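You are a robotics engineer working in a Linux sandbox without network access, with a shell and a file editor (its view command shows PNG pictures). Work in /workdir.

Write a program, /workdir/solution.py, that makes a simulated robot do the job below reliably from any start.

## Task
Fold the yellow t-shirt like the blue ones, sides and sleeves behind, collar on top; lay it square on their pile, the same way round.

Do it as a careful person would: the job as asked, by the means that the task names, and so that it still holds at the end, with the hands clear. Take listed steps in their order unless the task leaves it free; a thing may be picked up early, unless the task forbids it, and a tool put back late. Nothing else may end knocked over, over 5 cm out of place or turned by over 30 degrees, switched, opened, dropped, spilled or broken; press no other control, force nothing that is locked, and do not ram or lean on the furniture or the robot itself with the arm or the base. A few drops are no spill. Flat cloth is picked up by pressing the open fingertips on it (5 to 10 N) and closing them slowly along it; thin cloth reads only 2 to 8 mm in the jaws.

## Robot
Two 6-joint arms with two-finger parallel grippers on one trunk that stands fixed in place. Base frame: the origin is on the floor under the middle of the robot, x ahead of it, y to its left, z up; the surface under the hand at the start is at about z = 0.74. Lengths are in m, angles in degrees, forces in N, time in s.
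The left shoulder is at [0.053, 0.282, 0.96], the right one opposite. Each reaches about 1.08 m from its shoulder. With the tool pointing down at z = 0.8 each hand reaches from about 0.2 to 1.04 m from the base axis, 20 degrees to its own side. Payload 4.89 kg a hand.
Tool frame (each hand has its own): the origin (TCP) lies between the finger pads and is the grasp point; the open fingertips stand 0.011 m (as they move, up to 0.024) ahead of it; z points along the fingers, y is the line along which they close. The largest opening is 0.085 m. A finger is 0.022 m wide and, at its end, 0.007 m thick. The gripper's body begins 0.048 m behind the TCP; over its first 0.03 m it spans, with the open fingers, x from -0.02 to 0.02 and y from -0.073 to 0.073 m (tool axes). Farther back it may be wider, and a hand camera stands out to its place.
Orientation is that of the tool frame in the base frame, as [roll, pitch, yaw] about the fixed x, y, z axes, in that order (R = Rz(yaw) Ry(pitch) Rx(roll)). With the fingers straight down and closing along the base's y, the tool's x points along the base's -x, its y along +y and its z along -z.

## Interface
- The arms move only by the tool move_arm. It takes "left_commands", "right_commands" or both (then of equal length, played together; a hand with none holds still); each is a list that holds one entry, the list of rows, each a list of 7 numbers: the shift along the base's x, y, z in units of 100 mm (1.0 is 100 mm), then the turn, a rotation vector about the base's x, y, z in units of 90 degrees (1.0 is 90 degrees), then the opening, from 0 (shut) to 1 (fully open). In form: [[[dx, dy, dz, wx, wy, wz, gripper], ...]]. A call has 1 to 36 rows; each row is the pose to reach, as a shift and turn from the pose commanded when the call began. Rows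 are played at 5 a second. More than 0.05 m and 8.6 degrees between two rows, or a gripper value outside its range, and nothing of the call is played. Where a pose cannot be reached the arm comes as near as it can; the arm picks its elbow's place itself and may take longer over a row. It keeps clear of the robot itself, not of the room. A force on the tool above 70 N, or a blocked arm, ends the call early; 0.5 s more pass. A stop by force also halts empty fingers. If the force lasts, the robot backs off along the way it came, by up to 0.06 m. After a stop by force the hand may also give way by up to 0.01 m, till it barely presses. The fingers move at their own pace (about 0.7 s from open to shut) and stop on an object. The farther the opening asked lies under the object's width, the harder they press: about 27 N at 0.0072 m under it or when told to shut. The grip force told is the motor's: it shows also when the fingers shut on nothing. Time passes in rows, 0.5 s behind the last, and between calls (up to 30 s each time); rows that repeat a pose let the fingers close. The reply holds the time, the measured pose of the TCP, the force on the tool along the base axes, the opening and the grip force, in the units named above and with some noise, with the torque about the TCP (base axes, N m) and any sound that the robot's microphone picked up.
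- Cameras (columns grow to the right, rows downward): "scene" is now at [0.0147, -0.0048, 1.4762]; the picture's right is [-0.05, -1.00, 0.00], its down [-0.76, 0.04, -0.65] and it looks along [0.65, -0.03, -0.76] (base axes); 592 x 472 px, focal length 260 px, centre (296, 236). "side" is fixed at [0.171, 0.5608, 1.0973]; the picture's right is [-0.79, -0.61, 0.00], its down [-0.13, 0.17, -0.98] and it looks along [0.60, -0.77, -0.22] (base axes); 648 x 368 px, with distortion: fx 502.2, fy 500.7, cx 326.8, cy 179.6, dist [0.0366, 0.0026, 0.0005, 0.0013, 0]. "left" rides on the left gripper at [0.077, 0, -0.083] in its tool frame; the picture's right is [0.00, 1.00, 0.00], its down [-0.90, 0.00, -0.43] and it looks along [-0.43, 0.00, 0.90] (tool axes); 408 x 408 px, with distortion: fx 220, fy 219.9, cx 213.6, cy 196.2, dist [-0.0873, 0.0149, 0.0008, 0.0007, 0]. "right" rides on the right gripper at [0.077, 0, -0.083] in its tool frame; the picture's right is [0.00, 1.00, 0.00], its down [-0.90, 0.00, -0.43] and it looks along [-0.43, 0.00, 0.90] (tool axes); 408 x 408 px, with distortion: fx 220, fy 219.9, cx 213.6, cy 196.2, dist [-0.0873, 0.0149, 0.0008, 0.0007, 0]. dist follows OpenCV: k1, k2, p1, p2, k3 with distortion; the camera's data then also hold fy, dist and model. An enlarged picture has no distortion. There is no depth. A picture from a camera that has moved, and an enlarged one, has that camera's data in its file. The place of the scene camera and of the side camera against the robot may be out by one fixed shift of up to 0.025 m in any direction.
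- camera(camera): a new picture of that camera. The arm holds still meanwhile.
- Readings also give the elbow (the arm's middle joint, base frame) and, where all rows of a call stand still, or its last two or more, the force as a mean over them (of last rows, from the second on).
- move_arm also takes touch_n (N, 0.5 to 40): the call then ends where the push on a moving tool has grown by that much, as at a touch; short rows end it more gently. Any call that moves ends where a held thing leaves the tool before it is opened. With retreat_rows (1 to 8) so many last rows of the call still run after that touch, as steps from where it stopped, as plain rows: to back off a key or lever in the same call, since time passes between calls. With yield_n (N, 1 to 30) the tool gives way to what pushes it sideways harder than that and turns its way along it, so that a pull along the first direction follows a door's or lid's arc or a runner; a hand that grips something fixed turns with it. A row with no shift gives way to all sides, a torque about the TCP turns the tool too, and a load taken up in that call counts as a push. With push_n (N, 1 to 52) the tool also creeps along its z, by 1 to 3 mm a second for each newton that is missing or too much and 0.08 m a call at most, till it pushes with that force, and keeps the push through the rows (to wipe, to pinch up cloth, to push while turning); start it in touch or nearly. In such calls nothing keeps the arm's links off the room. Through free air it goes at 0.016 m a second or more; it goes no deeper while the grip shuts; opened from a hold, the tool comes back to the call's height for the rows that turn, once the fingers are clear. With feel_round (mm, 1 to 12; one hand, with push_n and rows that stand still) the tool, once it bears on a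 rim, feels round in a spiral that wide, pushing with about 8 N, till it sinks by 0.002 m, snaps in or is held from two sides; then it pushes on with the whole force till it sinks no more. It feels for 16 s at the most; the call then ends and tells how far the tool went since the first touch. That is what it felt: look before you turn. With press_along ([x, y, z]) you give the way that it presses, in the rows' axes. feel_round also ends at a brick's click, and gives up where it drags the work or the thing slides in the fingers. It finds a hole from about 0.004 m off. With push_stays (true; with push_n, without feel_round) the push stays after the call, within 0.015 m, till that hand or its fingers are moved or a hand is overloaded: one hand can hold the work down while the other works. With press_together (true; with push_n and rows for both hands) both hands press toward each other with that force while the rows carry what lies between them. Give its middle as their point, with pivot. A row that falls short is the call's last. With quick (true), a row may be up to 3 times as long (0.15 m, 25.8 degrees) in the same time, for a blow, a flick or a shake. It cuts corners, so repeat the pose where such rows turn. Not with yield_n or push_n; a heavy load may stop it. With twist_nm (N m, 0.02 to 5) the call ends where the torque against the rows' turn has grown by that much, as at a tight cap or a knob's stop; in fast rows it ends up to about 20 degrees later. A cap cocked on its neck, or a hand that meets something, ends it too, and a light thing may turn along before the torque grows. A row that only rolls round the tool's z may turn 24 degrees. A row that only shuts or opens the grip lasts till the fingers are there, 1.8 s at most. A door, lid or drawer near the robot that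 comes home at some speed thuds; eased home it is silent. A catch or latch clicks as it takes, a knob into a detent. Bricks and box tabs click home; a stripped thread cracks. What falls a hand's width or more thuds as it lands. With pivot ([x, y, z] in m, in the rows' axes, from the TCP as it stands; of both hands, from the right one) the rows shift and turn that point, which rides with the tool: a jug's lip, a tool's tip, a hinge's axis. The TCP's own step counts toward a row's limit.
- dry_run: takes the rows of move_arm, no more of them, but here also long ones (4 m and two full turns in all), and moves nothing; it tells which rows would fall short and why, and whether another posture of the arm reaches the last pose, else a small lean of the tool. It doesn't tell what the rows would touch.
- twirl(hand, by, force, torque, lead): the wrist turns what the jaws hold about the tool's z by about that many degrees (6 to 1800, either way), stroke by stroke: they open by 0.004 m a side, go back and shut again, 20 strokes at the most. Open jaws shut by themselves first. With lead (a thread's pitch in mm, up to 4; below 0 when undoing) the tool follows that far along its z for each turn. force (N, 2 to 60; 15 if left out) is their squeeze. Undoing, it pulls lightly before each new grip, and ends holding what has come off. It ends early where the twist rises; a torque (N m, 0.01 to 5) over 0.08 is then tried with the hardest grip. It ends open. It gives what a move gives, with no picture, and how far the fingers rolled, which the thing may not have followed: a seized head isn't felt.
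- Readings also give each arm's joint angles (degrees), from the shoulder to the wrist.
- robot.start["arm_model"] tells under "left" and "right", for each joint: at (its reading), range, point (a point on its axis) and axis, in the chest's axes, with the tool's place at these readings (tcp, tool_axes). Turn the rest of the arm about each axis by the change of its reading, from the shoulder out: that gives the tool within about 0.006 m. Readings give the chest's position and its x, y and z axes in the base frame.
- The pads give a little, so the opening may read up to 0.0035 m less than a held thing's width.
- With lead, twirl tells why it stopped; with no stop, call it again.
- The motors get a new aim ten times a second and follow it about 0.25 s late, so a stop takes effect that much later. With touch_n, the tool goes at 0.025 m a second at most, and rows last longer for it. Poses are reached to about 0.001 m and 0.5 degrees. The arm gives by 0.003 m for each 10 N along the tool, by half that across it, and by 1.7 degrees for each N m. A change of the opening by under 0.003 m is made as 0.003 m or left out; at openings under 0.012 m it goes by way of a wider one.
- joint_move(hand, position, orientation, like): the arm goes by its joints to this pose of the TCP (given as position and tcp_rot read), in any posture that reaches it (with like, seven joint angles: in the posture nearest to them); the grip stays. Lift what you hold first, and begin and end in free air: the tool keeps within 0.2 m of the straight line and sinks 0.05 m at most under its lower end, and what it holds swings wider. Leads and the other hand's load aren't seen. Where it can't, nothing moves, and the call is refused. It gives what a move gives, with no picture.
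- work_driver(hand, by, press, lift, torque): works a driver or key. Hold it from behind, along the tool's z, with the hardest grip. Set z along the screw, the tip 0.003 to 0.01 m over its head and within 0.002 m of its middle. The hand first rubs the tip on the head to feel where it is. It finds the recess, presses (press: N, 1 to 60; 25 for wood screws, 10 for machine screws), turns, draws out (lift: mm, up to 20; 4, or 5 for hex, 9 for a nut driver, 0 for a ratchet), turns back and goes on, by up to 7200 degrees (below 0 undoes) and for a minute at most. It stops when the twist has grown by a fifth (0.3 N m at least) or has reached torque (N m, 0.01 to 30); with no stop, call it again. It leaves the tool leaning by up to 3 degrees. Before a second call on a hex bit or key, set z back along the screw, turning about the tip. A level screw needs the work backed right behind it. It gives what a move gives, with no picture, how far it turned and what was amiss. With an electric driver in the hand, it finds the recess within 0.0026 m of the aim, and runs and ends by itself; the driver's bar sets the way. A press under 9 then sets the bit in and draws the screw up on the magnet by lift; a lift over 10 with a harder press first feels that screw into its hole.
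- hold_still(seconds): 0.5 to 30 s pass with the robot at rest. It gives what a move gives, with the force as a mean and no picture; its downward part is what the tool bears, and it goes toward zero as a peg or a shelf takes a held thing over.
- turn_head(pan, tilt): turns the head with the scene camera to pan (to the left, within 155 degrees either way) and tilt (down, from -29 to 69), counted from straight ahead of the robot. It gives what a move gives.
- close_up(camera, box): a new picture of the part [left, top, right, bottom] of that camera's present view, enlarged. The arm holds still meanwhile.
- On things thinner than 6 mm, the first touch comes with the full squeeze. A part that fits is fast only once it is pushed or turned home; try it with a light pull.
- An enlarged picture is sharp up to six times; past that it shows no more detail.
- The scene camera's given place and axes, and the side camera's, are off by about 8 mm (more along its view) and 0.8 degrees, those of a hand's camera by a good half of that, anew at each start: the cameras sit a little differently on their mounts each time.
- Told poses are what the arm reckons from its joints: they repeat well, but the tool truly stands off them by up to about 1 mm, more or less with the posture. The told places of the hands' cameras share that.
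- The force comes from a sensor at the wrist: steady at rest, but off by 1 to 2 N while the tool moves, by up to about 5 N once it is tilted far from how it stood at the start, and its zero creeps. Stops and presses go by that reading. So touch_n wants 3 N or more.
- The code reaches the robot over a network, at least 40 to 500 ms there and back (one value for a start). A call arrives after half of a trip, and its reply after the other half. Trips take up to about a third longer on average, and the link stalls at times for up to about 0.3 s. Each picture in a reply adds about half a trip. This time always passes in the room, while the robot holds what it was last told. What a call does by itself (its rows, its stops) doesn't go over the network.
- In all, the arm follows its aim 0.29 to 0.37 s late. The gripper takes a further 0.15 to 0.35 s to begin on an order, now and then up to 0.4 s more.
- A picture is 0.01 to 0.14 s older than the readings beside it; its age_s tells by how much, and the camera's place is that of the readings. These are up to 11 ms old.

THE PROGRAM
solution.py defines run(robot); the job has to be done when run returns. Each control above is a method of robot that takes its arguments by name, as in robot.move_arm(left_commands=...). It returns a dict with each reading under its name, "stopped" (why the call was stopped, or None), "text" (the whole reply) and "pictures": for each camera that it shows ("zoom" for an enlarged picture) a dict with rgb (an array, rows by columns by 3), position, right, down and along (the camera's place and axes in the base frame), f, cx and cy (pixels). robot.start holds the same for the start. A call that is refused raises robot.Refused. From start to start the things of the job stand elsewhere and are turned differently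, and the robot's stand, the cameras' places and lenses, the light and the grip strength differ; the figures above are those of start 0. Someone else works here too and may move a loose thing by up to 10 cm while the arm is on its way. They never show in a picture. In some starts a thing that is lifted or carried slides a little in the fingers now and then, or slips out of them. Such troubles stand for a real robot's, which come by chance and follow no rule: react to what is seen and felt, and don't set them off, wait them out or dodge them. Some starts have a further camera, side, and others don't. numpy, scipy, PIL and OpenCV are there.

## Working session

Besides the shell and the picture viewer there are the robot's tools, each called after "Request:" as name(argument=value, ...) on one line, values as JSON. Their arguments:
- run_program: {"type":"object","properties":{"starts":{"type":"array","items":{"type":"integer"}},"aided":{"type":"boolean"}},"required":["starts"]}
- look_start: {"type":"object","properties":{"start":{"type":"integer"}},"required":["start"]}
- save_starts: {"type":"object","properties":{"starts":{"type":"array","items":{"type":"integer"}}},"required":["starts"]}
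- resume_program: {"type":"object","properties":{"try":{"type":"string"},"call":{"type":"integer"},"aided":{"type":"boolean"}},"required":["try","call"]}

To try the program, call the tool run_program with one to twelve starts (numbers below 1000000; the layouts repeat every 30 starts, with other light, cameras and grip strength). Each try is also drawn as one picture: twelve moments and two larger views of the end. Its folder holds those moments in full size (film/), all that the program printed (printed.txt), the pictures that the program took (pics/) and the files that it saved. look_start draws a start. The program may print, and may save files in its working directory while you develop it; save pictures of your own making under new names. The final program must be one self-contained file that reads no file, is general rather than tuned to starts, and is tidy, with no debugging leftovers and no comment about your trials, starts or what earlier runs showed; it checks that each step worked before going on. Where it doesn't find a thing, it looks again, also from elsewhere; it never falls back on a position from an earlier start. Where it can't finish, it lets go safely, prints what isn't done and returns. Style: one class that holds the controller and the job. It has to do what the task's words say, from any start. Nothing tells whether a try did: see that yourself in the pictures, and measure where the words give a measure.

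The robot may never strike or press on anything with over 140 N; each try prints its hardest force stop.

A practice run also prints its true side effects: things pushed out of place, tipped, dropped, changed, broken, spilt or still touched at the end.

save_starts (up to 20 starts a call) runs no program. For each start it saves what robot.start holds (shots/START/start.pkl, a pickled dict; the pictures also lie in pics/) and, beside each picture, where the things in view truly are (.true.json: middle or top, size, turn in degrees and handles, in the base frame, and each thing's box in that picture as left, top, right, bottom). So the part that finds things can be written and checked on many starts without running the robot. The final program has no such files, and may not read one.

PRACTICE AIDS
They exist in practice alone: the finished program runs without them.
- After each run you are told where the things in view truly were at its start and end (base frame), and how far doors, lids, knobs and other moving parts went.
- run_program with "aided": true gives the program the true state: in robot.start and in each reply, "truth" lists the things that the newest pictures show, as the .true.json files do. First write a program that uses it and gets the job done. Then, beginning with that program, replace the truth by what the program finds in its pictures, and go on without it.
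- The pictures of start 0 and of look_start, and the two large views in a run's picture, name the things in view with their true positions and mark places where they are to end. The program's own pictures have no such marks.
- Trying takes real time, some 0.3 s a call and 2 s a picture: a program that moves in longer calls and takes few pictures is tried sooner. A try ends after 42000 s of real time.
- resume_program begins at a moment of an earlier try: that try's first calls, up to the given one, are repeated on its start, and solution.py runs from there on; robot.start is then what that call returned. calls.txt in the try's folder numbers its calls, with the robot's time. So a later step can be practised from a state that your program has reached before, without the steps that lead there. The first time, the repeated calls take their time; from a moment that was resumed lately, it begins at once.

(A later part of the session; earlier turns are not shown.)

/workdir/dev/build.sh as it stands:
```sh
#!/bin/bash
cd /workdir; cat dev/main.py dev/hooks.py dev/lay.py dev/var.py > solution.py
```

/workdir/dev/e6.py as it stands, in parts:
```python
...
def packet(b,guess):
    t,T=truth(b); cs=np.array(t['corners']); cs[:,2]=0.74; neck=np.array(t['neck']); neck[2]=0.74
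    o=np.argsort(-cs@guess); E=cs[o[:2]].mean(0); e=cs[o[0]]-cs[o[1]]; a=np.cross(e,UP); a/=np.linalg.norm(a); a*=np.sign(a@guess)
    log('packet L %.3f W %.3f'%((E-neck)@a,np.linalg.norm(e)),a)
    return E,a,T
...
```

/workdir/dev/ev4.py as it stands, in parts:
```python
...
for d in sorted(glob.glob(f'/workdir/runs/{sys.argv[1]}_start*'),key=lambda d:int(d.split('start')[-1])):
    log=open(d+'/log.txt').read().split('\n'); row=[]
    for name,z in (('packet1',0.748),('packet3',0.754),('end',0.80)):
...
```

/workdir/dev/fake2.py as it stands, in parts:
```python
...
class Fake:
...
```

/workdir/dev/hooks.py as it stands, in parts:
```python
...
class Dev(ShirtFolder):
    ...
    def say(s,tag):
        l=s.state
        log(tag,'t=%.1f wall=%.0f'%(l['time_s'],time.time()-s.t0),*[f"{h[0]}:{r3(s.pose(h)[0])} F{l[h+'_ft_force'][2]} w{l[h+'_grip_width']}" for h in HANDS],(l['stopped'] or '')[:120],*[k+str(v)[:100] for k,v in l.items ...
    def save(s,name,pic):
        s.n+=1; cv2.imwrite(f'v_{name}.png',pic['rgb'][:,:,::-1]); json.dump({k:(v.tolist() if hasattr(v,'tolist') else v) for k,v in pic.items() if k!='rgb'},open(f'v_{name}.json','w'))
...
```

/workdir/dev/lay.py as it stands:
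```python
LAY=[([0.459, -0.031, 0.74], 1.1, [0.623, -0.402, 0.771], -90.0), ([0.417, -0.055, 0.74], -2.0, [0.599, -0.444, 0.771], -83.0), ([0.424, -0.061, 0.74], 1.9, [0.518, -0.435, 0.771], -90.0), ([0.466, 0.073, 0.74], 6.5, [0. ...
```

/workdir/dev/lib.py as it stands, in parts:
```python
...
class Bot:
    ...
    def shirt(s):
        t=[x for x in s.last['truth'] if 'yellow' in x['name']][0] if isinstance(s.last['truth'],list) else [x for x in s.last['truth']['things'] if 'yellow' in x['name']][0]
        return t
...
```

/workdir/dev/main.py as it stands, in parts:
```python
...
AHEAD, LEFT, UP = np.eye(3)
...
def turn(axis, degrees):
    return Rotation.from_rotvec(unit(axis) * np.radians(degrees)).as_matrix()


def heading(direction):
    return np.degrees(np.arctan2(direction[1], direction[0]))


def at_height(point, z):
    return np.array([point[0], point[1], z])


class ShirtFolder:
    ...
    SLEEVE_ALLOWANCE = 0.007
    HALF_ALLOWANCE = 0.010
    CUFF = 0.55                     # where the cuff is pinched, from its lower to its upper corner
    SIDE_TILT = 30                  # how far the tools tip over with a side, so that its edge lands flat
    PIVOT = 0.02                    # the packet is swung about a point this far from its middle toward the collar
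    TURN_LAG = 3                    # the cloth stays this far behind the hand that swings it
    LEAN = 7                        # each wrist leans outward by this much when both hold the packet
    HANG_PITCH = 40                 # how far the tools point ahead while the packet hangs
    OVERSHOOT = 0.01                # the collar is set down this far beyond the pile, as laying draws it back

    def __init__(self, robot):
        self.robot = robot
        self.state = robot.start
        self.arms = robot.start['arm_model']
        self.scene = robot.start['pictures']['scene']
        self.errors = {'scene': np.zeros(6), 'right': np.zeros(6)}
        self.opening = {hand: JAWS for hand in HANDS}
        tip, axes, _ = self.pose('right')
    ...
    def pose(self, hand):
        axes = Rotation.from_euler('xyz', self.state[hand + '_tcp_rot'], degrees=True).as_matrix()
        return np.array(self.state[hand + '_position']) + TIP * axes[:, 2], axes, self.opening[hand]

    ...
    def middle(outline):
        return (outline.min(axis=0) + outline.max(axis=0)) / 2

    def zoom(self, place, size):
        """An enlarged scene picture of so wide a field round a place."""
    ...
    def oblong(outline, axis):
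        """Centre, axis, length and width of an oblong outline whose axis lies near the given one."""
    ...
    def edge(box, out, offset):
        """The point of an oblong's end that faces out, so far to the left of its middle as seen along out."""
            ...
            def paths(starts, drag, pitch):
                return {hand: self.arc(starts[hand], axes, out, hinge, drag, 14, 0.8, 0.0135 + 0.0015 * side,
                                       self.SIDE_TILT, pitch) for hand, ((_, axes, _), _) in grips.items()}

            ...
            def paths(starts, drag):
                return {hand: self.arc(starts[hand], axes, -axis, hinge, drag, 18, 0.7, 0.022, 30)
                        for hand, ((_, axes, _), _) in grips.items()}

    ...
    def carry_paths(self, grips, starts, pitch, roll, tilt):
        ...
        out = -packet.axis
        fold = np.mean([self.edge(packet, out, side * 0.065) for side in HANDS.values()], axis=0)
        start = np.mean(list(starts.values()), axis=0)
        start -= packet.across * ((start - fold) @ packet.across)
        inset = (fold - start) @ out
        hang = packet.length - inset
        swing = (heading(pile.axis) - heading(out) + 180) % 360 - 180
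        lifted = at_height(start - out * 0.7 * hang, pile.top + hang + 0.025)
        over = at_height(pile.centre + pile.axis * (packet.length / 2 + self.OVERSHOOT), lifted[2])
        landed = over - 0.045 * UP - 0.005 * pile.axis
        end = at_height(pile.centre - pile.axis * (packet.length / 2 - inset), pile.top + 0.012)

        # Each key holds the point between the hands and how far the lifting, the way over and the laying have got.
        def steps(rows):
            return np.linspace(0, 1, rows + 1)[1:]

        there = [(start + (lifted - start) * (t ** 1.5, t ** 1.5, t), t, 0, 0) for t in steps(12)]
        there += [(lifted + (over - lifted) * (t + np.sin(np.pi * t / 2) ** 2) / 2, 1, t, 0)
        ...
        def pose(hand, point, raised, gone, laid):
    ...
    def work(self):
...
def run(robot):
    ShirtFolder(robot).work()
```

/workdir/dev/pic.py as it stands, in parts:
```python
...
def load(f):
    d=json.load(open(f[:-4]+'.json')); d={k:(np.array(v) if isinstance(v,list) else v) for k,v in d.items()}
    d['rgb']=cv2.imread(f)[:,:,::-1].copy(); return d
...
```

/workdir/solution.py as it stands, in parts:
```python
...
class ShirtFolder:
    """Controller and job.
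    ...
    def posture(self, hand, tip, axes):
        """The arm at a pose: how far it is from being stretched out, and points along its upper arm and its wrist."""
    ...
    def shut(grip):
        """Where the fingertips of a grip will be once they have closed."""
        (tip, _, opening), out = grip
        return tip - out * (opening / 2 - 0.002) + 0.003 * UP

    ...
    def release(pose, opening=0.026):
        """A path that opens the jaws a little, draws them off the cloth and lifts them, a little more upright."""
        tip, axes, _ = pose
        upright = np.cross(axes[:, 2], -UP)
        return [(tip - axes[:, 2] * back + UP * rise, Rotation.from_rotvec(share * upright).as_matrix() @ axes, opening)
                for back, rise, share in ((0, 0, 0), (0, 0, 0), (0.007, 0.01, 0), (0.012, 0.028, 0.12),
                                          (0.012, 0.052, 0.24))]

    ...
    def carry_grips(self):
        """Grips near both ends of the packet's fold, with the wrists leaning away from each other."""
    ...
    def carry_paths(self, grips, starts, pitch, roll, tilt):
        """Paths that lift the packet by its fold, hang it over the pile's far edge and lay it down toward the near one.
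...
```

View /workdir/dev/m.png

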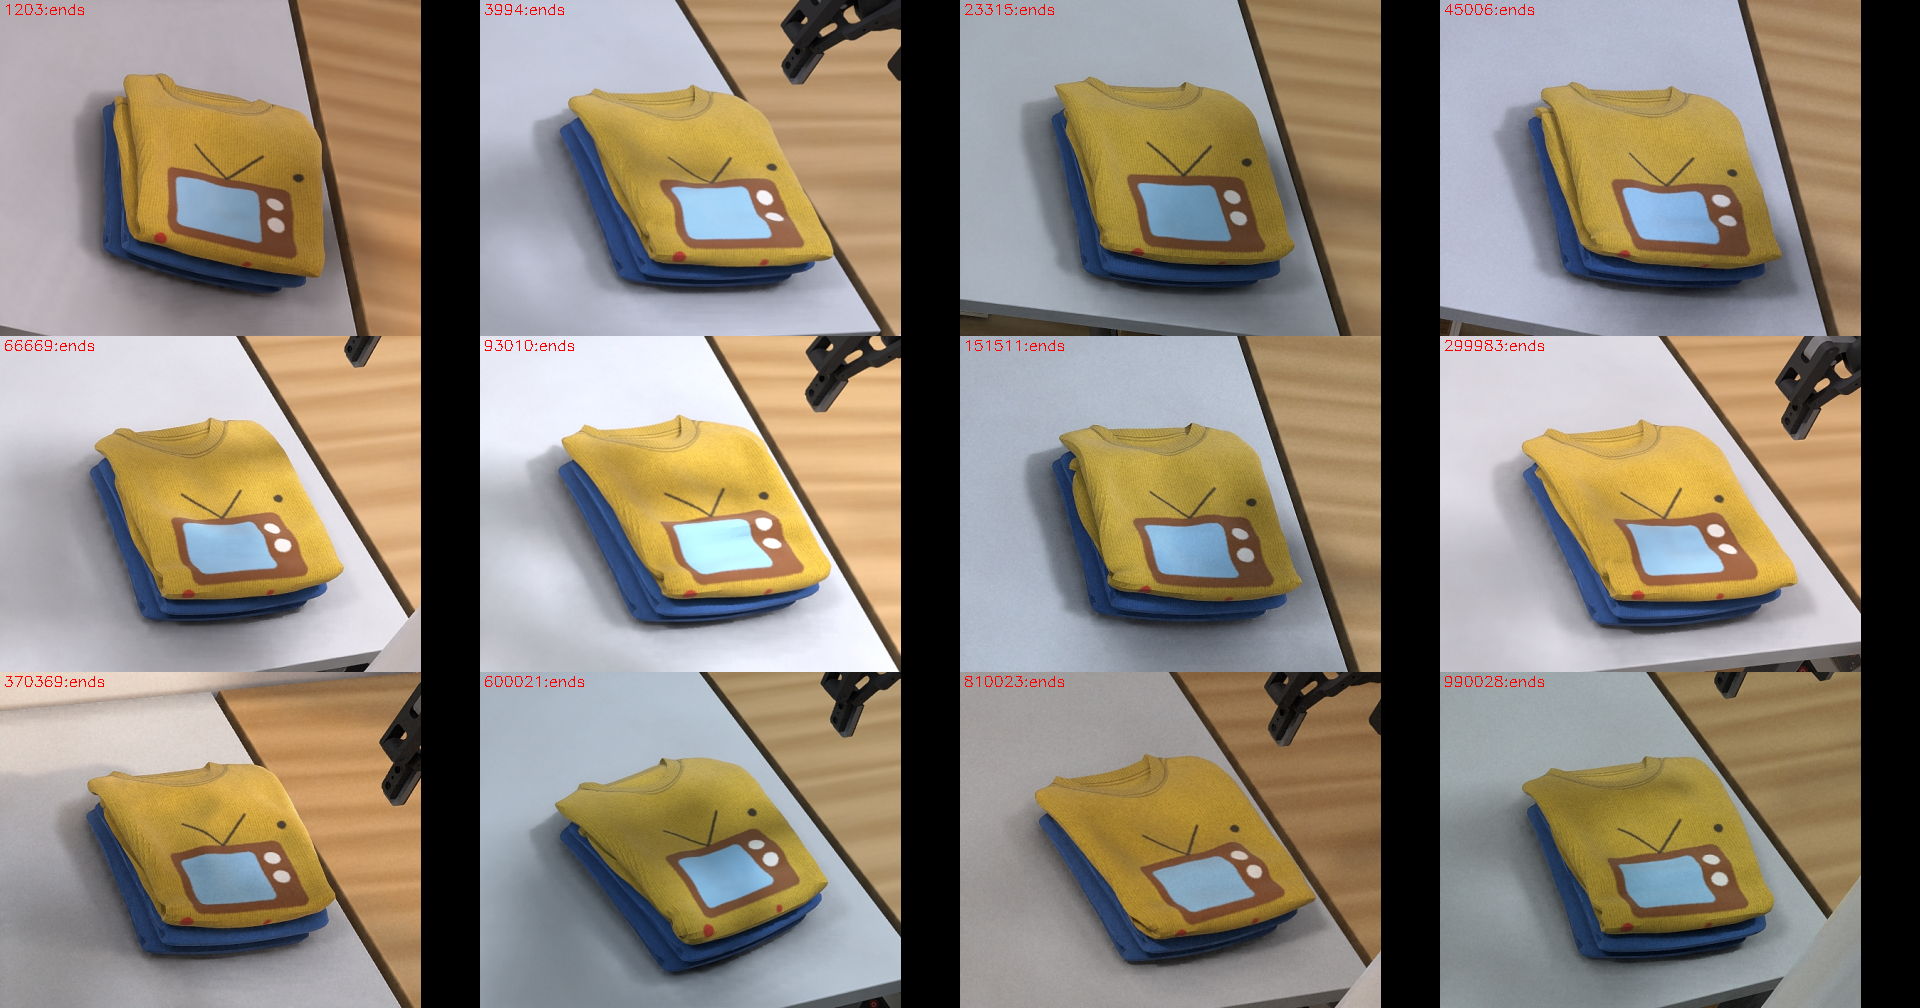

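```bash
cd /workdir; cat > /tmp/a2.py <<'E'
import sys,glob,json,re,numpy as np;sys.path[:0]=['/workdir/dev']
from main import *
F=ShirtFolder
for d in sorted(glob.glob('/workdir/runs/01[45]_start*')):
    log=open(d+'/log.txt').read().split('\n')
    T=json.loads([l for l in log if l.startswith('T end')][-1][6:]); y=T[0]; p=T[1]; R=turn(UP,p['yaw']+90); c=np.array(p['centre'])
    neck=(np.array(y['neck'])-c)@R*1000
    def box(name):
        pl=[l for l in log if re.match(name+r'\d* c',l)][-1].split(); return F.oblong(np.load(f'{d}/o_{pl[0]}.npy'),turn(UP,float(pl[pl.index('yaw')+1]))[:,0]),pl[0]
    B,_=box('pile'); E,_=box('end'); P,name=box('packet'); out=-P.axis; left=np.cross(UP,out)
    t=json.loads([l for l in log if l.startswith('T '+name)][-1].split(' ',2)[2])[0]
    nk=(np.array(t['neck'])-P.centre)@left*1000
    e=[F.edge(P,out,s*0.065) for s in (1,-1)]; skew=(e[0]-e[1])@out*1000
    aim=(B.centre+B.axis*0.115-c)@R*1000
    cs=np.array(y['corners']); cs=(cs-c)@R*1000; fold=cs[cs[:,0]<0]
    way=[l for l in log if l.startswith('way')][-1]
    print(d[14:17],d[23:].rjust(6),'pile yaw %3.0f err %4.1f c err %s W %.0f| aim y %4.1f neck off %4.1f neck y %5.1f resid %5.1f fold y %4.1f| skew %4.1f'%(p['yaw']+90,heading(B.axis)-p['yaw']-90,np.round((B.centre-c)@R*1000)[:2],B.width*1000,aim[1],nk,neck[1],neck[1]-aim[1]-nk,fold[:,1].mean(),skew),way,'shirt y %.2f pile %.2f %.2f'%(P.centre[1],*c[:2]))
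E
python /tmp/a2.py
```

```text
014     64 pile yaw   0 err  0.5 c err [-3.  1.] W 180| aim y  2.3 neck off -0.0 neck y -12.0 resid -14.3 fold y  4.5| skew  3.0 way [70, 15, 33] shirt y -0.08 pile 0.55 -0.51
014     65 pile yaw   6 err -0.0 c err [-1. -1.] W 181| aim y -1.1 neck off -2.1 neck y -10.6 resid  -7.3 fold y -2.9| skew  2.8 way [40, 0, 40] shirt y 0.08 pile 0.54 -0.29
014     66 pile yaw  10 err  0.2 c err [-0.  1.] W 180| aim y  1.8 neck off -6.4 neck y   6.0 resid  10.6 fold y -0.7| skew -2.6 way [40, 0, 40] shirt y 0.08 pile 0.61 -0.28
014     69 pile yaw  -1 err -0.2 c err [-2.  2.] W 180| aim y  1.6 neck off  0.7 neck y  -0.1 resid  -2.4 fold y  0.2| skew -2.0 way [40, 0, 33] shirt y -0.05 pile 0.51 -0.43
014     70 pile yaw   7 err  0.0 c err [-2.  0.] W 181| aim y  0.4 neck off  2.1 neck y -12.3 resid -14.8 fold y  1.8| skew  1.5 way [55, 10, 26] shirt y -0.11 pile 0.55 -0.49
014     71 pile yaw   8 err  0.4 c err [-2.  3.] W 180| aim y  3.4 neck off  0.6 neck y -12.9 resid -16.9 fold y -1.4| skew  1.6 way [40, 0, 40] shirt y 0.11 pile 0.59 -0.29
014     73 pile yaw   2 err -0.3 c err [-1.  0.] W 181| aim y -0.5 neck off  4.9 neck y   9.8 resid   5.4 fold y  4.3| skew -4.8 way [70, 10, 40] shirt y -0.09 pile 0.58 -0.47
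014     77 pile yaw   6 err -0.2 c err [-1.  1.] W 180| aim y  0.4 neck off  1.5 neck y   5.7 resid   3.8 fold y  1.0| skew -6.5 way [40, 0, 26] shirt y -0.06 pile 0.50 -0.42
014     79 pile yaw   0 err  0.7 c err [0. 2.] W 180| aim y  3.1 neck off -1.4 neck y  -8.0 resid  -9.7 fold y -1.0| skew -2.2 way [70, 20, 40] shirt y -0.07 pile 0.65 -0.47
014     80 pile yaw  -1 err  0.0 c err [-2.  0.] W 180| aim y  0.5 neck off  2.0 neck y  11.0 resid   8.6 fold y  3.7| skew -2.9 way [55, 5, 33] shirt y -0.11 pile 0.54 -0.47
014     83 pile yaw   7 err  0.6 c err [-0.  2.] W 180| aim y  2.7 neck off  3.5 neck y -12.5 resid -18.8 fold y -3.0| skew -0.1 way [70, 10, 33] shirt y -0.10 pile 0.56 -0.49
014     88 pile yaw  -6 err  0.4 c err [-2.  1.] W 180| aim y  1.5 neck off  6.9 neck y   9.1 resid   0.7 fold y  4.5| skew -6.7 way [70, 0, 26] shirt y -0.10 pile 0.50 -0.48
015   1203 pile yaw   0 err  0.3 c err [-3.  1.] W 180| aim y  1.5 neck off -0.3 neck y -13.0 resid -14.2 fold y -2.5| skew -3.3 way [40, 0, 40] shirt y 0.09 pile 0.59 -0.30
015 151511 pile yaw   8 err  0.3 c err [-3. -1.] W 179| aim y  0.2 neck off -0.3 neck y  -9.1 resid  -9.0 fold y  2.8| skew -4.4 way [40, 0, 40] shirt y 0.10 pile 0.59 -0.29
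015  23315 pile yaw   7 err -1.0 c err [1. 1.] W 181| aim y -1.2 neck off  0.3 neck y  -7.8 resid  -6.9 fold y -2.3| skew -7.5 way [40, 0, 40] shirt y 0.09 pile 0.54 -0.29
015 299983 pile yaw   2 err -0.1 c err [-3.  3.] W 180| aim y  2.3 neck off  2.1 neck y  -1.1 resid  -5.4 fold y  2.7| skew -3.3 way [55, 10, 40] shirt y -0.09 pile 0.58 -0.47
015 370369 pile yaw   1 err -0.2 c err [0. 2.] W 179| aim y  1.5 neck off -5.7 neck y  -1.1 resid   3.0 fold y  3.2| skew -7.3 way [70, 20, 40] shirt y -0.06 pile 0.64 -0.47
015   3994 pile yaw   0 err  0.4 c err [-2.  1.] W 179| aim y  1.7 neck off  2.1 neck y  -6.0 resid  -9.8 fold y  0.0| skew -4.8 way [70, 15, 33] shirt y -0.08 pile 0.55 -0.51
015  45006 pile yaw  10 err  0.2 c err [-2.  3.] W 180| aim y  3.6 neck off -1.1 neck y  -9.1 resid -11.6 fold y -2.7| skew -7.7 way [40, 0, 40] shirt y 0.09 pile 0.61 -0.28
015 600021 pile yaw  13 err -0.1 c err [-2.  1.] W 182| aim y  0.7 neck off -0.4 neck y -12.6 resid -13.0 fold y  3.8| skew -8.5 way [55, 0, 33] shirt y -0.05 pile 0.56 -0.42
015  66669 pile yaw  -1 err -0.0 c err [-2.  2.] W 180| aim y  2.4 neck off  3.7 neck y   3.0 resid  -3.1 fold y  0.7| skew -6.9 way [40, 0, 33] shirt y -0.04 pile 0.51 -0.43
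015 810023 pile yaw   7 err  0.6 c err [-3.  0.] W 181| aim y  1.4 neck off 10.5 neck y   7.2 resid  -4.7 fold y -4.4| skew -8.3 way [70, 10, 33] shirt y -0.11 pile 0.56 -0.49
015  93010 pile yaw   7 err  0.5 c err [-2.  2.] W 180| aim y  3.1 neck off  7.6 neck y   1.1 resid  -9.6 fold y  3.5| skew -6.0 way [55, 10, 26] shirt y -0.09 pile 0.55 -0.49
015 990028 pile yaw  -6 err  0.2 c err [1. 2.] W 181| aim y  2.2 neck off -2.1 neck y   4.4 resid   4.3 fold y  4.0| skew -5.3 way [70, 0, 26] shirt y -0.09 pile 0.50 -0.48
```

```bash
cd /workdir; python - <<'E'
s=open('dev/main.py').read()
def rep(a,b):
    global s
    assert s.count(a)==1,a
    s=s.replace(a,b)
rep('''    OVERSHOOT = 0.01                # the collar is set down this far beyond the pile, as laying draws it back
''','''    AIM = (0.01, 0.004)             # the collar is hung this far beyond the pile's far edge and left of its middle
''')
rep('''        over = at_height(pile.centre + pile.axis * (packet.length / 2 + self.OVERSHOOT), lifted[2])
''','''        over = at_height(pile.centre + pile.axis * (packet.length / 2 + self.AIM[0]) + pile.across * self.AIM[1],
                         lifted[2])
''')
open('dev/main.py','w').write(s)
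E
cp dev/main.py solution.py; cp dev/main.py dev/main_015.py
python - <<'E'
import numpy as np
exec(open('/workdir/dev/lay.py').read())
A=np.array([[*l[0][:2],l[1],*l[2][:2],l[3]+90] for l in LAY]); print(A.min(0),A.max(0)); D=A[:,3:5]-A[:,:2]; print(D.min(0),D.max(0)); print(np.corrcoef(np.column_stack([A,D]).T).round(2))
E
cat > /tmp/t2.py <<'E'
import sys,io,contextlib;sys.path[:0]=['/workdir','/workdir/dev']
import solution,numpy as np,fake2
L0=list(fake2.LAY)
for n in range(int(sys.argv[1]),int(sys.argv[2])):
    r=np.random.default_rng(n); x,y,yaw=r.uniform(.36,.50),r.uniform(-.14,.12),r.uniform(-8,8)
    px,py,pyaw=np.clip(x+r.uniform(.05,.28),.49,.71),y-r.uniform(.35,.43),r.uniform(-10,14)
    fake2.LAY[n%30]=([x,y,.74],yaw,[px,py,.771],pyaw-90); f=fake2.Fake(n); o=io.StringIO()
    with contextlib.redirect_stdout(o): solution.run(f)
    c=(f.cloth-f.pc)@fake2.rz(f.py)
    if o.getvalue().strip()!='The yellow shirt lies folded on the pile.': print(n,np.round([x,y,yaw,px,py,pyaw],2),f.pinches,o.getvalue().strip()[:300],flush=True)
print('done')
E
(timeout 560 python /tmp/t2.py 0 60 > /tmp/o1.txt 2>&1 & timeout 560 python /tmp/t2.py 60 120 > /tmp/o2.txt 2>&1; wait); cat /tmp/o1.txt /tmp/o2.txt
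```

```text
[ 0.37  -0.13  -7.2    0.497 -0.51  -6.   ] [ 0.488  0.107  6.5    0.705 -0.283 13.   ]
[ 0.051 -0.426] [ 0.276 -0.336]
[[ 1.    0.34  0.21  0.23  0.33  0.12 -0.4  -0.01]
 [ 0.34  1.    0.1   0.38  0.95  0.06  0.15 -0.09]
 [ 0.21  0.1   1.    0.39  0.24  0.3   0.23  0.47]
 [ 0.23  0.38  0.39  1.    0.34 -0.11  0.8  -0.11]
 [ 0.33  0.95  0.24  0.34  1.    0.12  0.12  0.22]
 [ 0.12  0.06  0.3  -0.11  0.12  1.   -0.18  0.2 ]
 [-0.4   0.15  0.23  0.8   0.12 -0.18  1.   -0.1 ]
 [-0.01 -0.09  0.47 -0.11  0.22  0.2  -0.1   1.  ]]
31 [ 0.49 -0.12  2.76  0.65 -0.53 -9.05] 3 Not done: the arms cannot reach far enough
38 [ 0.43 -0.08  3.53  0.62 -0.5  -9.05] 3 Not done: the arms cannot reach far enough
43 [ 0.45 -0.13 -7.68  0.69 -0.53 -4.61] 3 Not done: the arms cannot reach far enough
46 [ 0.49 -0.12 -3.64  0.68 -0.54 -7.96] 3 Not done: the arms cannot reach far enough
56 [ 0.46 -0.14  7.69  0.68 -0.53 -4.35] 3 Not done: the arms cannot reach far enough
done
60 [ 0.41 -0.13 -7.12  0.68 -0.55  3.21] 3 Not done: the arms cannot reach far enough
73 [ 0.43 -0.06 -3.7   0.71 -0.43 -9.23] 3 Not done: the arms cannot reach far enough
80 [ 0.46 -0.14 -7.41  0.65 -0.53 -4.62] 3 Not done: the arms cannot reach far enough
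103 [ 0.4  -0.08 -5.09  0.65 -0.5  -7.51] 3 Not done: the arms cannot reach far enough
106 [ 0.5  -0.13 -6.04  0.65 -0.56 -6.67] 3 Not done: the arms cannot reach far enough
114 [ 0.46 -0.1  -1.07  0.67 -0.5   5.49] 3 Not done: the arms cannot reach far enough
done
```

```bash
cd /workdir; cat > /tmp/t3.py <<'E'
import sys,io,contextlib,pickle;sys.path[:0]=['/workdir','/workdir/dev']
import solution,numpy as np,fake2
from scipy.spatial.distance import cdist
F=solution.ShirtFolder
class Stop(Exception): pass
S={}
def cg(self,old=F.carry_grips):
    S[n]=(self.packet,self.pile); raise Stop
F.carry_grips=cg
for n in (31,38,43,46,56,60,73,80,103,106,114):
    r=np.random.default_rng(n); x,y,yaw=r.uniform(.36,.50),r.uniform(-.14,.12),r.uniform(-8,8)
    px,py,pyaw=np.clip(x+r.uniform(.05,.28),.49,.71),y-r.uniform(.35,.43),r.uniform(-10,14)
    fake2.LAY[n%30]=([x,y,.74],yaw,[px,py,.771],pyaw-90); f=fake2.Fake(n)
    try: solution.run(f)
    except Stop: pass
pickle.dump(S,open('/tmp/S.pkl','wb'))
E
python /tmp/t3.py; cat > /tmp/t4.py <<'E'
import sys,pickle;sys.path[:0]=['/workdir','/workdir/dev']
import solution,numpy as np,fake2
from itertools import product
from scipy.spatial.distance import cdist
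S=pickle.load(open('/tmp/S.pkl','rb'))
for n,(pk,pl) in S.items():
    c=solution.ShirtFolder(fake2.Fake(n)); c.packet,c.pile=pk,pl; g=c.carry_grips(); st={h:c.shut(x) for h,x in g.items()}; res=[]
    for way in product((55,70,85),(10,20,30,40,50),(54,47,40,33)):
        th,dn=c.carry_paths(g,st,*way); P={h:th[h]+dn[h] for h in g}
        A={h:[c.posture(h,t,a) for t,a,_ in p+c.release(p[-1])] for h,p in P.items()}; L,R=A['left'],A['right']
        sl=np.array([a.slack for a in L]); cl=np.array([min(cdist(a.wrist,b.upper).min(),cdist(b.wrist,a.upper).min()) for a,b in zip(L,R)]); ww=min(cdist(a.wrist,b.wrist).min() for a,b in zip(L,R))
        res.append((min(sl.min()-.008,cl.min()-.125,ww-.11),way,int(sl.min()*1000),int(sl.argmin())-len(th['left']),int(cl.min()*1000),int(ww*1000)))
    res.sort(reverse=True); print(n,pl.centre[:2].round(2),*[r[1:] for r in res[:3]])
E
python /tmp/t4.py
```

```text
31 [ 0.65 -0.53] ((70, 30, 54), -41, -1, 198, 188) ((70, 30, 47), -41, -1, 215, 189) ((70, 30, 40), -41, -1, 235, 190)
38 [ 0.62 -0.5 ] ((70, 30, 54), -5, -1, 190, 189) ((70, 30, 47), -5, -1, 205, 190) ((70, 30, 40), -5, -1, 226, 191)
43 [ 0.69 -0.53] ((70, 40, 54), -60, -1, 239, 198) ((70, 40, 47), -60, -1, 254, 198) ((70, 40, 40), -60, -1, 272, 198)
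46 [ 0.68 -0.54] ((70, 30, 54), -74, -1, 224, 189) ((70, 30, 47), -74, -1, 240, 189) ((70, 30, 40), -74, -1, 259, 190)
56 [ 0.68 -0.53] ((70, 40, 54), -52, -1, 221, 195) ((70, 40, 47), -52, -1, 237, 195) ((70, 40, 40), -52, -1, 256, 196)
60 [ 0.68 -0.55] ((70, 40, 54), -51, -1, 196, 179) ((70, 40, 47), -51, -1, 212, 179) ((70, 40, 40), -51, -1, 231, 180)
73 [ 0.71 -0.43] ((85, 30, 54), -7, -1, 301, 213) ((85, 30, 47), -7, -1, 313, 213) ((85, 30, 40), -7, -1, 329, 213)
80 [ 0.65 -0.53] ((70, 40, 54), -35, -1, 193, 191) ((70, 40, 47), -35, -1, 210, 191) ((70, 40, 40), -35, -1, 230, 192)
103 [ 0.65 -0.5 ] ((70, 30, 54), -20, -1, 209, 191) ((70, 30, 47), -20, -1, 226, 191) ((70, 30, 40), -20, -1, 245, 192)
106 [ 0.65 -0.56] ((70, 40, 54), -63, -1, 199, 192) ((70, 40, 47), -63, -1, 216, 192) ((70, 40, 40), -63, -1, 236, 193)
114 [ 0.67 -0.5 ] ((70, 50, 54), -1, -1, 194, 193) ((70, 50, 47), -1, -1, 211, 193) ((70, 50, 40), -1, -1, 232, 194)
```

```bash
cd /workdir; cat > dev/fault.py <<'E'


class Faulty(Dev):
    STALE=None; SLIP=None
    def shift(s,pts,c):
        d=s.STALE[2]; return (pts-c)@turn(UP,d[2]).T+c+np.array([d[0],d[1],0])
    def track_shirt(s):
        o=super().track_shirt()
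        if s.STALE and s.STALE[:2]==('track',s.nt):
            c=s.middle(o); s.shirt.origin=s.shift(s.shirt.origin,c); s.shirt.yaw+=s.STALE[2][2]; o=s.shift(o,c); log('FAULT stale')
        return o
    def measure_packet(s,*a):
        super().measure_packet(*a)
        if s.STALE and s.STALE[:2]==('packet',s.nk):
            p=s.packet; s.packet=s.oblong(s.shift(p.outline,p.centre),turn(UP,s.STALE[2][2])@p.axis); log('FAULT stale')
    def measure_pile(s,*a):
        super().measure_pile(*a)
        if s.STALE and s.STALE[:2]==('pile',s.np_):
            p=s.pile; s.pile=s.oblong(s.shift(p.outline,p.centre),turn(UP,s.STALE[2][2])@p.axis); s.pile.top=p.top; log('FAULT stale')
    def follow_pile(s):
        super().follow_pile(); s.box('followed',s.pile); s.save('followed',s.zpic)
    def carry(s,paths):
        s.nc=getattr(s,'nc',0)+1; s.armed=bool(s.SLIP and s.SLIP[0]==s.nc)
        r=super().carry(paths); log('carry',r)
        if not r: s.save(f'back{s.nc}',ShirtFolder.zoom(s,(s.pose('left')[0]+s.pose('right')[0])/2,0.85))
        return r
    def play(s,paths,**o):
        if getattr(s,'armed',False):
            s.armed=False; _,hand,k=s.SLIP; k=k if k>0 else len(paths[hand])+k
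            super().play({h:p[:k] for h,p in paths.items()})
            t,a,_=s.pose(hand); super().play({hand:[(t,a,0.03)]*3+[(t-0.02*a[:,2],a,0.03)]*2+[(t-0.02*a[:,2],a,0)]*3}); log('FAULT slip')
            s.save('slip',ShirtFolder.zoom(s,(s.pose('left')[0]+s.pose('right')[0])/2,0.85))
            return False
        return super().play(paths,**o)
def run(robot):
    d=Faulty(robot); d.work(); d.say('done')
E
cat > dev/var.py <<'E'
MODE='all'
VAR={0:dict(STALE=('track',1,(-0.03,0.06,8))),
     1:dict(STALE=('track',3,(-0.04,-0.07,-8))),
     2:dict(STALE=('packet',1,(0.06,0.04,6))),
     8:dict(STALE=('packet',2,(0.05,0.05,0))),
     12:dict(STALE=('packet',3,(-0.04,-0.05,10))),
     14:dict(STALE=('pile',3,(0.04,0.06,10))),
     22:dict(STALE=('pile',3,(0.05,-0.03,-8))),
     15:dict(SLIP=(1,'right',7)),
     16:dict(SLIP=(2,'left',7)),
     24:dict(SLIP=(3,'left',-10)),
     25:dict(SLIP=(4,'right',8)),
     26:dict(SLIP=(4,'left',17))}
E
cat > dev/build.sh <<'E'
#!/bin/bash
cd /workdir; cat dev/main.py dev/hooks.py $1 dev/lay.py dev/var.py > solution.py
E
bash dev/build.sh dev/fault.py; rm -f /tmp/f/log.txt; python dev/fake2.py 0 1 2 8 12 14 22 2>&1 | tail -20; grep -c FAULT /tmp/f/log.txt; grep -E "followed|moved.*True" /tmp/f/log.txt; python -c "
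for l,b in zip((0,1,2,8,12,14,15,16,22,24,25,26),(41,134,778,1501,2223,3101,5051,9998,12346,20001,27001,33001)): print(b*30+l,end=',')"
```

```text
The yellow shirt lies folded on the pile.
0 rows 480 calls 53 pics 38 dry 4 t 154 cpu 6 [-0.121 -0.1  ] [0.123 0.101]
The yellow shirt lies folded on the pile.
1 rows 480 calls 53 pics 38 dry 4 t 154 cpu 8 [-0.12  -0.102] [0.123 0.102]
The yellow shirt lies folded on the pile.
2 rows 481 calls 53 pics 38 dry 4 t 155 cpu 8 [-0.121 -0.1  ] [0.123 0.101]
The yellow shirt lies folded on the pile.
8 rows 481 calls 53 pics 38 dry 4 t 155 cpu 8 [-0.121 -0.101] [0.123 0.101]
The yellow shirt lies folded on the pile.
12 rows 480 calls 53 pics 38 dry 4 t 154 cpu 8 [-0.121 -0.102] [0.122 0.102]
The yellow shirt lies folded on the pile.
14 rows 475 calls 53 pics 38 dry 4 t 154 cpu 8 [-0.121 -0.101] [0.123 0.101]
The yellow shirt lies folded on the pile.
22 rows 479 calls 53 pics 38 dry 4 t 154 cpu 8 [-0.121 -0.101] [0.122 0.101]
0
1230,4021,23342,45038,66702,93044,151545,299956,370402,600054,810055,990056,
```

```bash
cd /workdir; cat > /tmp/t5.py <<'E'
import sys,os;sys.path[:0]=['/workdir','/workdir/dev']
import solution,fake2,numpy as np
os.chdir('/tmp/f')
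for n in map(int,sys.argv[1:]):
    f=fake2.Fake(n); d=solution.Faulty(f); d.__dict__.update(solution.VAR[n]); d.work(); c=(f.cloth-f.pc)@fake2.rz(f.py); print(n,f.pinches,c.min(0)[:2].round(3),c.max(0)[:2].round(3),flush=True)
E
rm -f /tmp/f/log.txt; python /tmp/t5.py 0 1 2 8 12 14 22 15 16 24 25 26 2>&1 | tail -40; grep -E "FAULT|followed|moved.*True" /tmp/f/log.txt
```

```text
/workdir/dev/fake2.py:64: RuntimeWarning: invalid value encountered in divide
  k=M[:,2].argmax(); m=(M[k]-M[-1])*V(1,1,0); m/=np.linalg.norm(m); line=M[len(M)-(9 if abs(m[1])>.7 else 11)]@m
Not done: no yellow shirt is to be seen
15 1 [nan nan] [nan nan]
Not done: no yellow shirt is to be seen
16 2 [nan nan] [nan nan]
Not done: no yellow shirt is to be seen
24 3 [nan nan] [nan nan]
Not done: no yellow shirt is to be seen
25 4 [nan nan] [nan nan]
Traceback (most recent call last):
  File "/tmp/t5.py", line 5, in <module>
    f=fake2.Fake(n); d=solution.Faulty(f); d.__dict__.update(solution.VAR[n]); d.work(); c=(f.cloth-f.pc)@fake2.rz(f.py); print(n,f.pinches,c.min(0)[:2].round(3),c.max(0)[:2].round(3),flush=True)
                                                                               ~~~~~~^^
  File "/workdir/solution.py", line 722, in work
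    self.stack()
    ~~~~~~~~~~^^
  File "/workdir/solution.py", line 692, in stack
    if self.carry(there):
       ~~~~~~~~~~^^^^^^^
  File "/workdir/solution.py", line 836, in carry
    r=super().carry(paths); log('carry',r)
  File "/workdir/solution.py", line 470, in carry
    if self.play(paths) and all(map(self.holding, paths)):
       ~~~~~~~~~^^^^^^^
  File "/workdir/solution.py", line 843, in play
    t,a,_=s.pose(hand); super().play({hand:[(t,a,0.03)]*3+[(t-0.02*a[:,2],a,0.03)]*2+[(t-0.02*a[:,2],a,0)]*3}); log('FAULT slip')
                        ~~~~~~~~~~~~^^^^^^^^^^^^^^^^^^^^^^^^^^^^^^^^^^^^^^^^^^^^^^^^^^^^^^^^^^^^^^^^^^^^^^^^^^
  File "/workdir/solution.py", line 765, in play
    r=super().play(paths,**o)
  File "/workdir/solution.py", line 93, in play
    self.state = self.robot.move_arm(**self.commands(part), **options)
                 ~~~~~~~~~~~~~~~~~~~^^^^^^^^^^^^^^^^^^^^^^^^^^^^^^^^^^
  File "/workdir/dev/fake2.py", line 50, in move_arm
    if rel: s.drop(rel)
            ~~~~~~^^^^^
  File "/workdir/dev/fake2.py", line 62, in drop
    e0,e1=A[0]-A[1],B[0]-B[1]; R=rz(np.degrees(np.arctan2(e1[1],e1[0])-np.arctan2(e0[1],e0[0])))@rv(e0*V(1,1,0),180)
               ~^^^
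IndexError: index 1 is out of bounds for axis 0 with size 1
FAULT stale
moved yellow True
FAULT stale
moved yellow True
FAULT stale
moved yellow True
FAULT stale
moved yellow True
FAULT stale
moved yellow True
FAULT stale
moved blue True
followed c [0.563, -0.361] yaw 1.1 L 0.232 W 0.190 span 0.191
FAULT stale
moved blue True
followed c [0.547, -0.438] yaw 1.5 L 0.231 W 0.190 span 0.191
FAULT slip
FAULT slip
FAULT slip
FAULT slip
```

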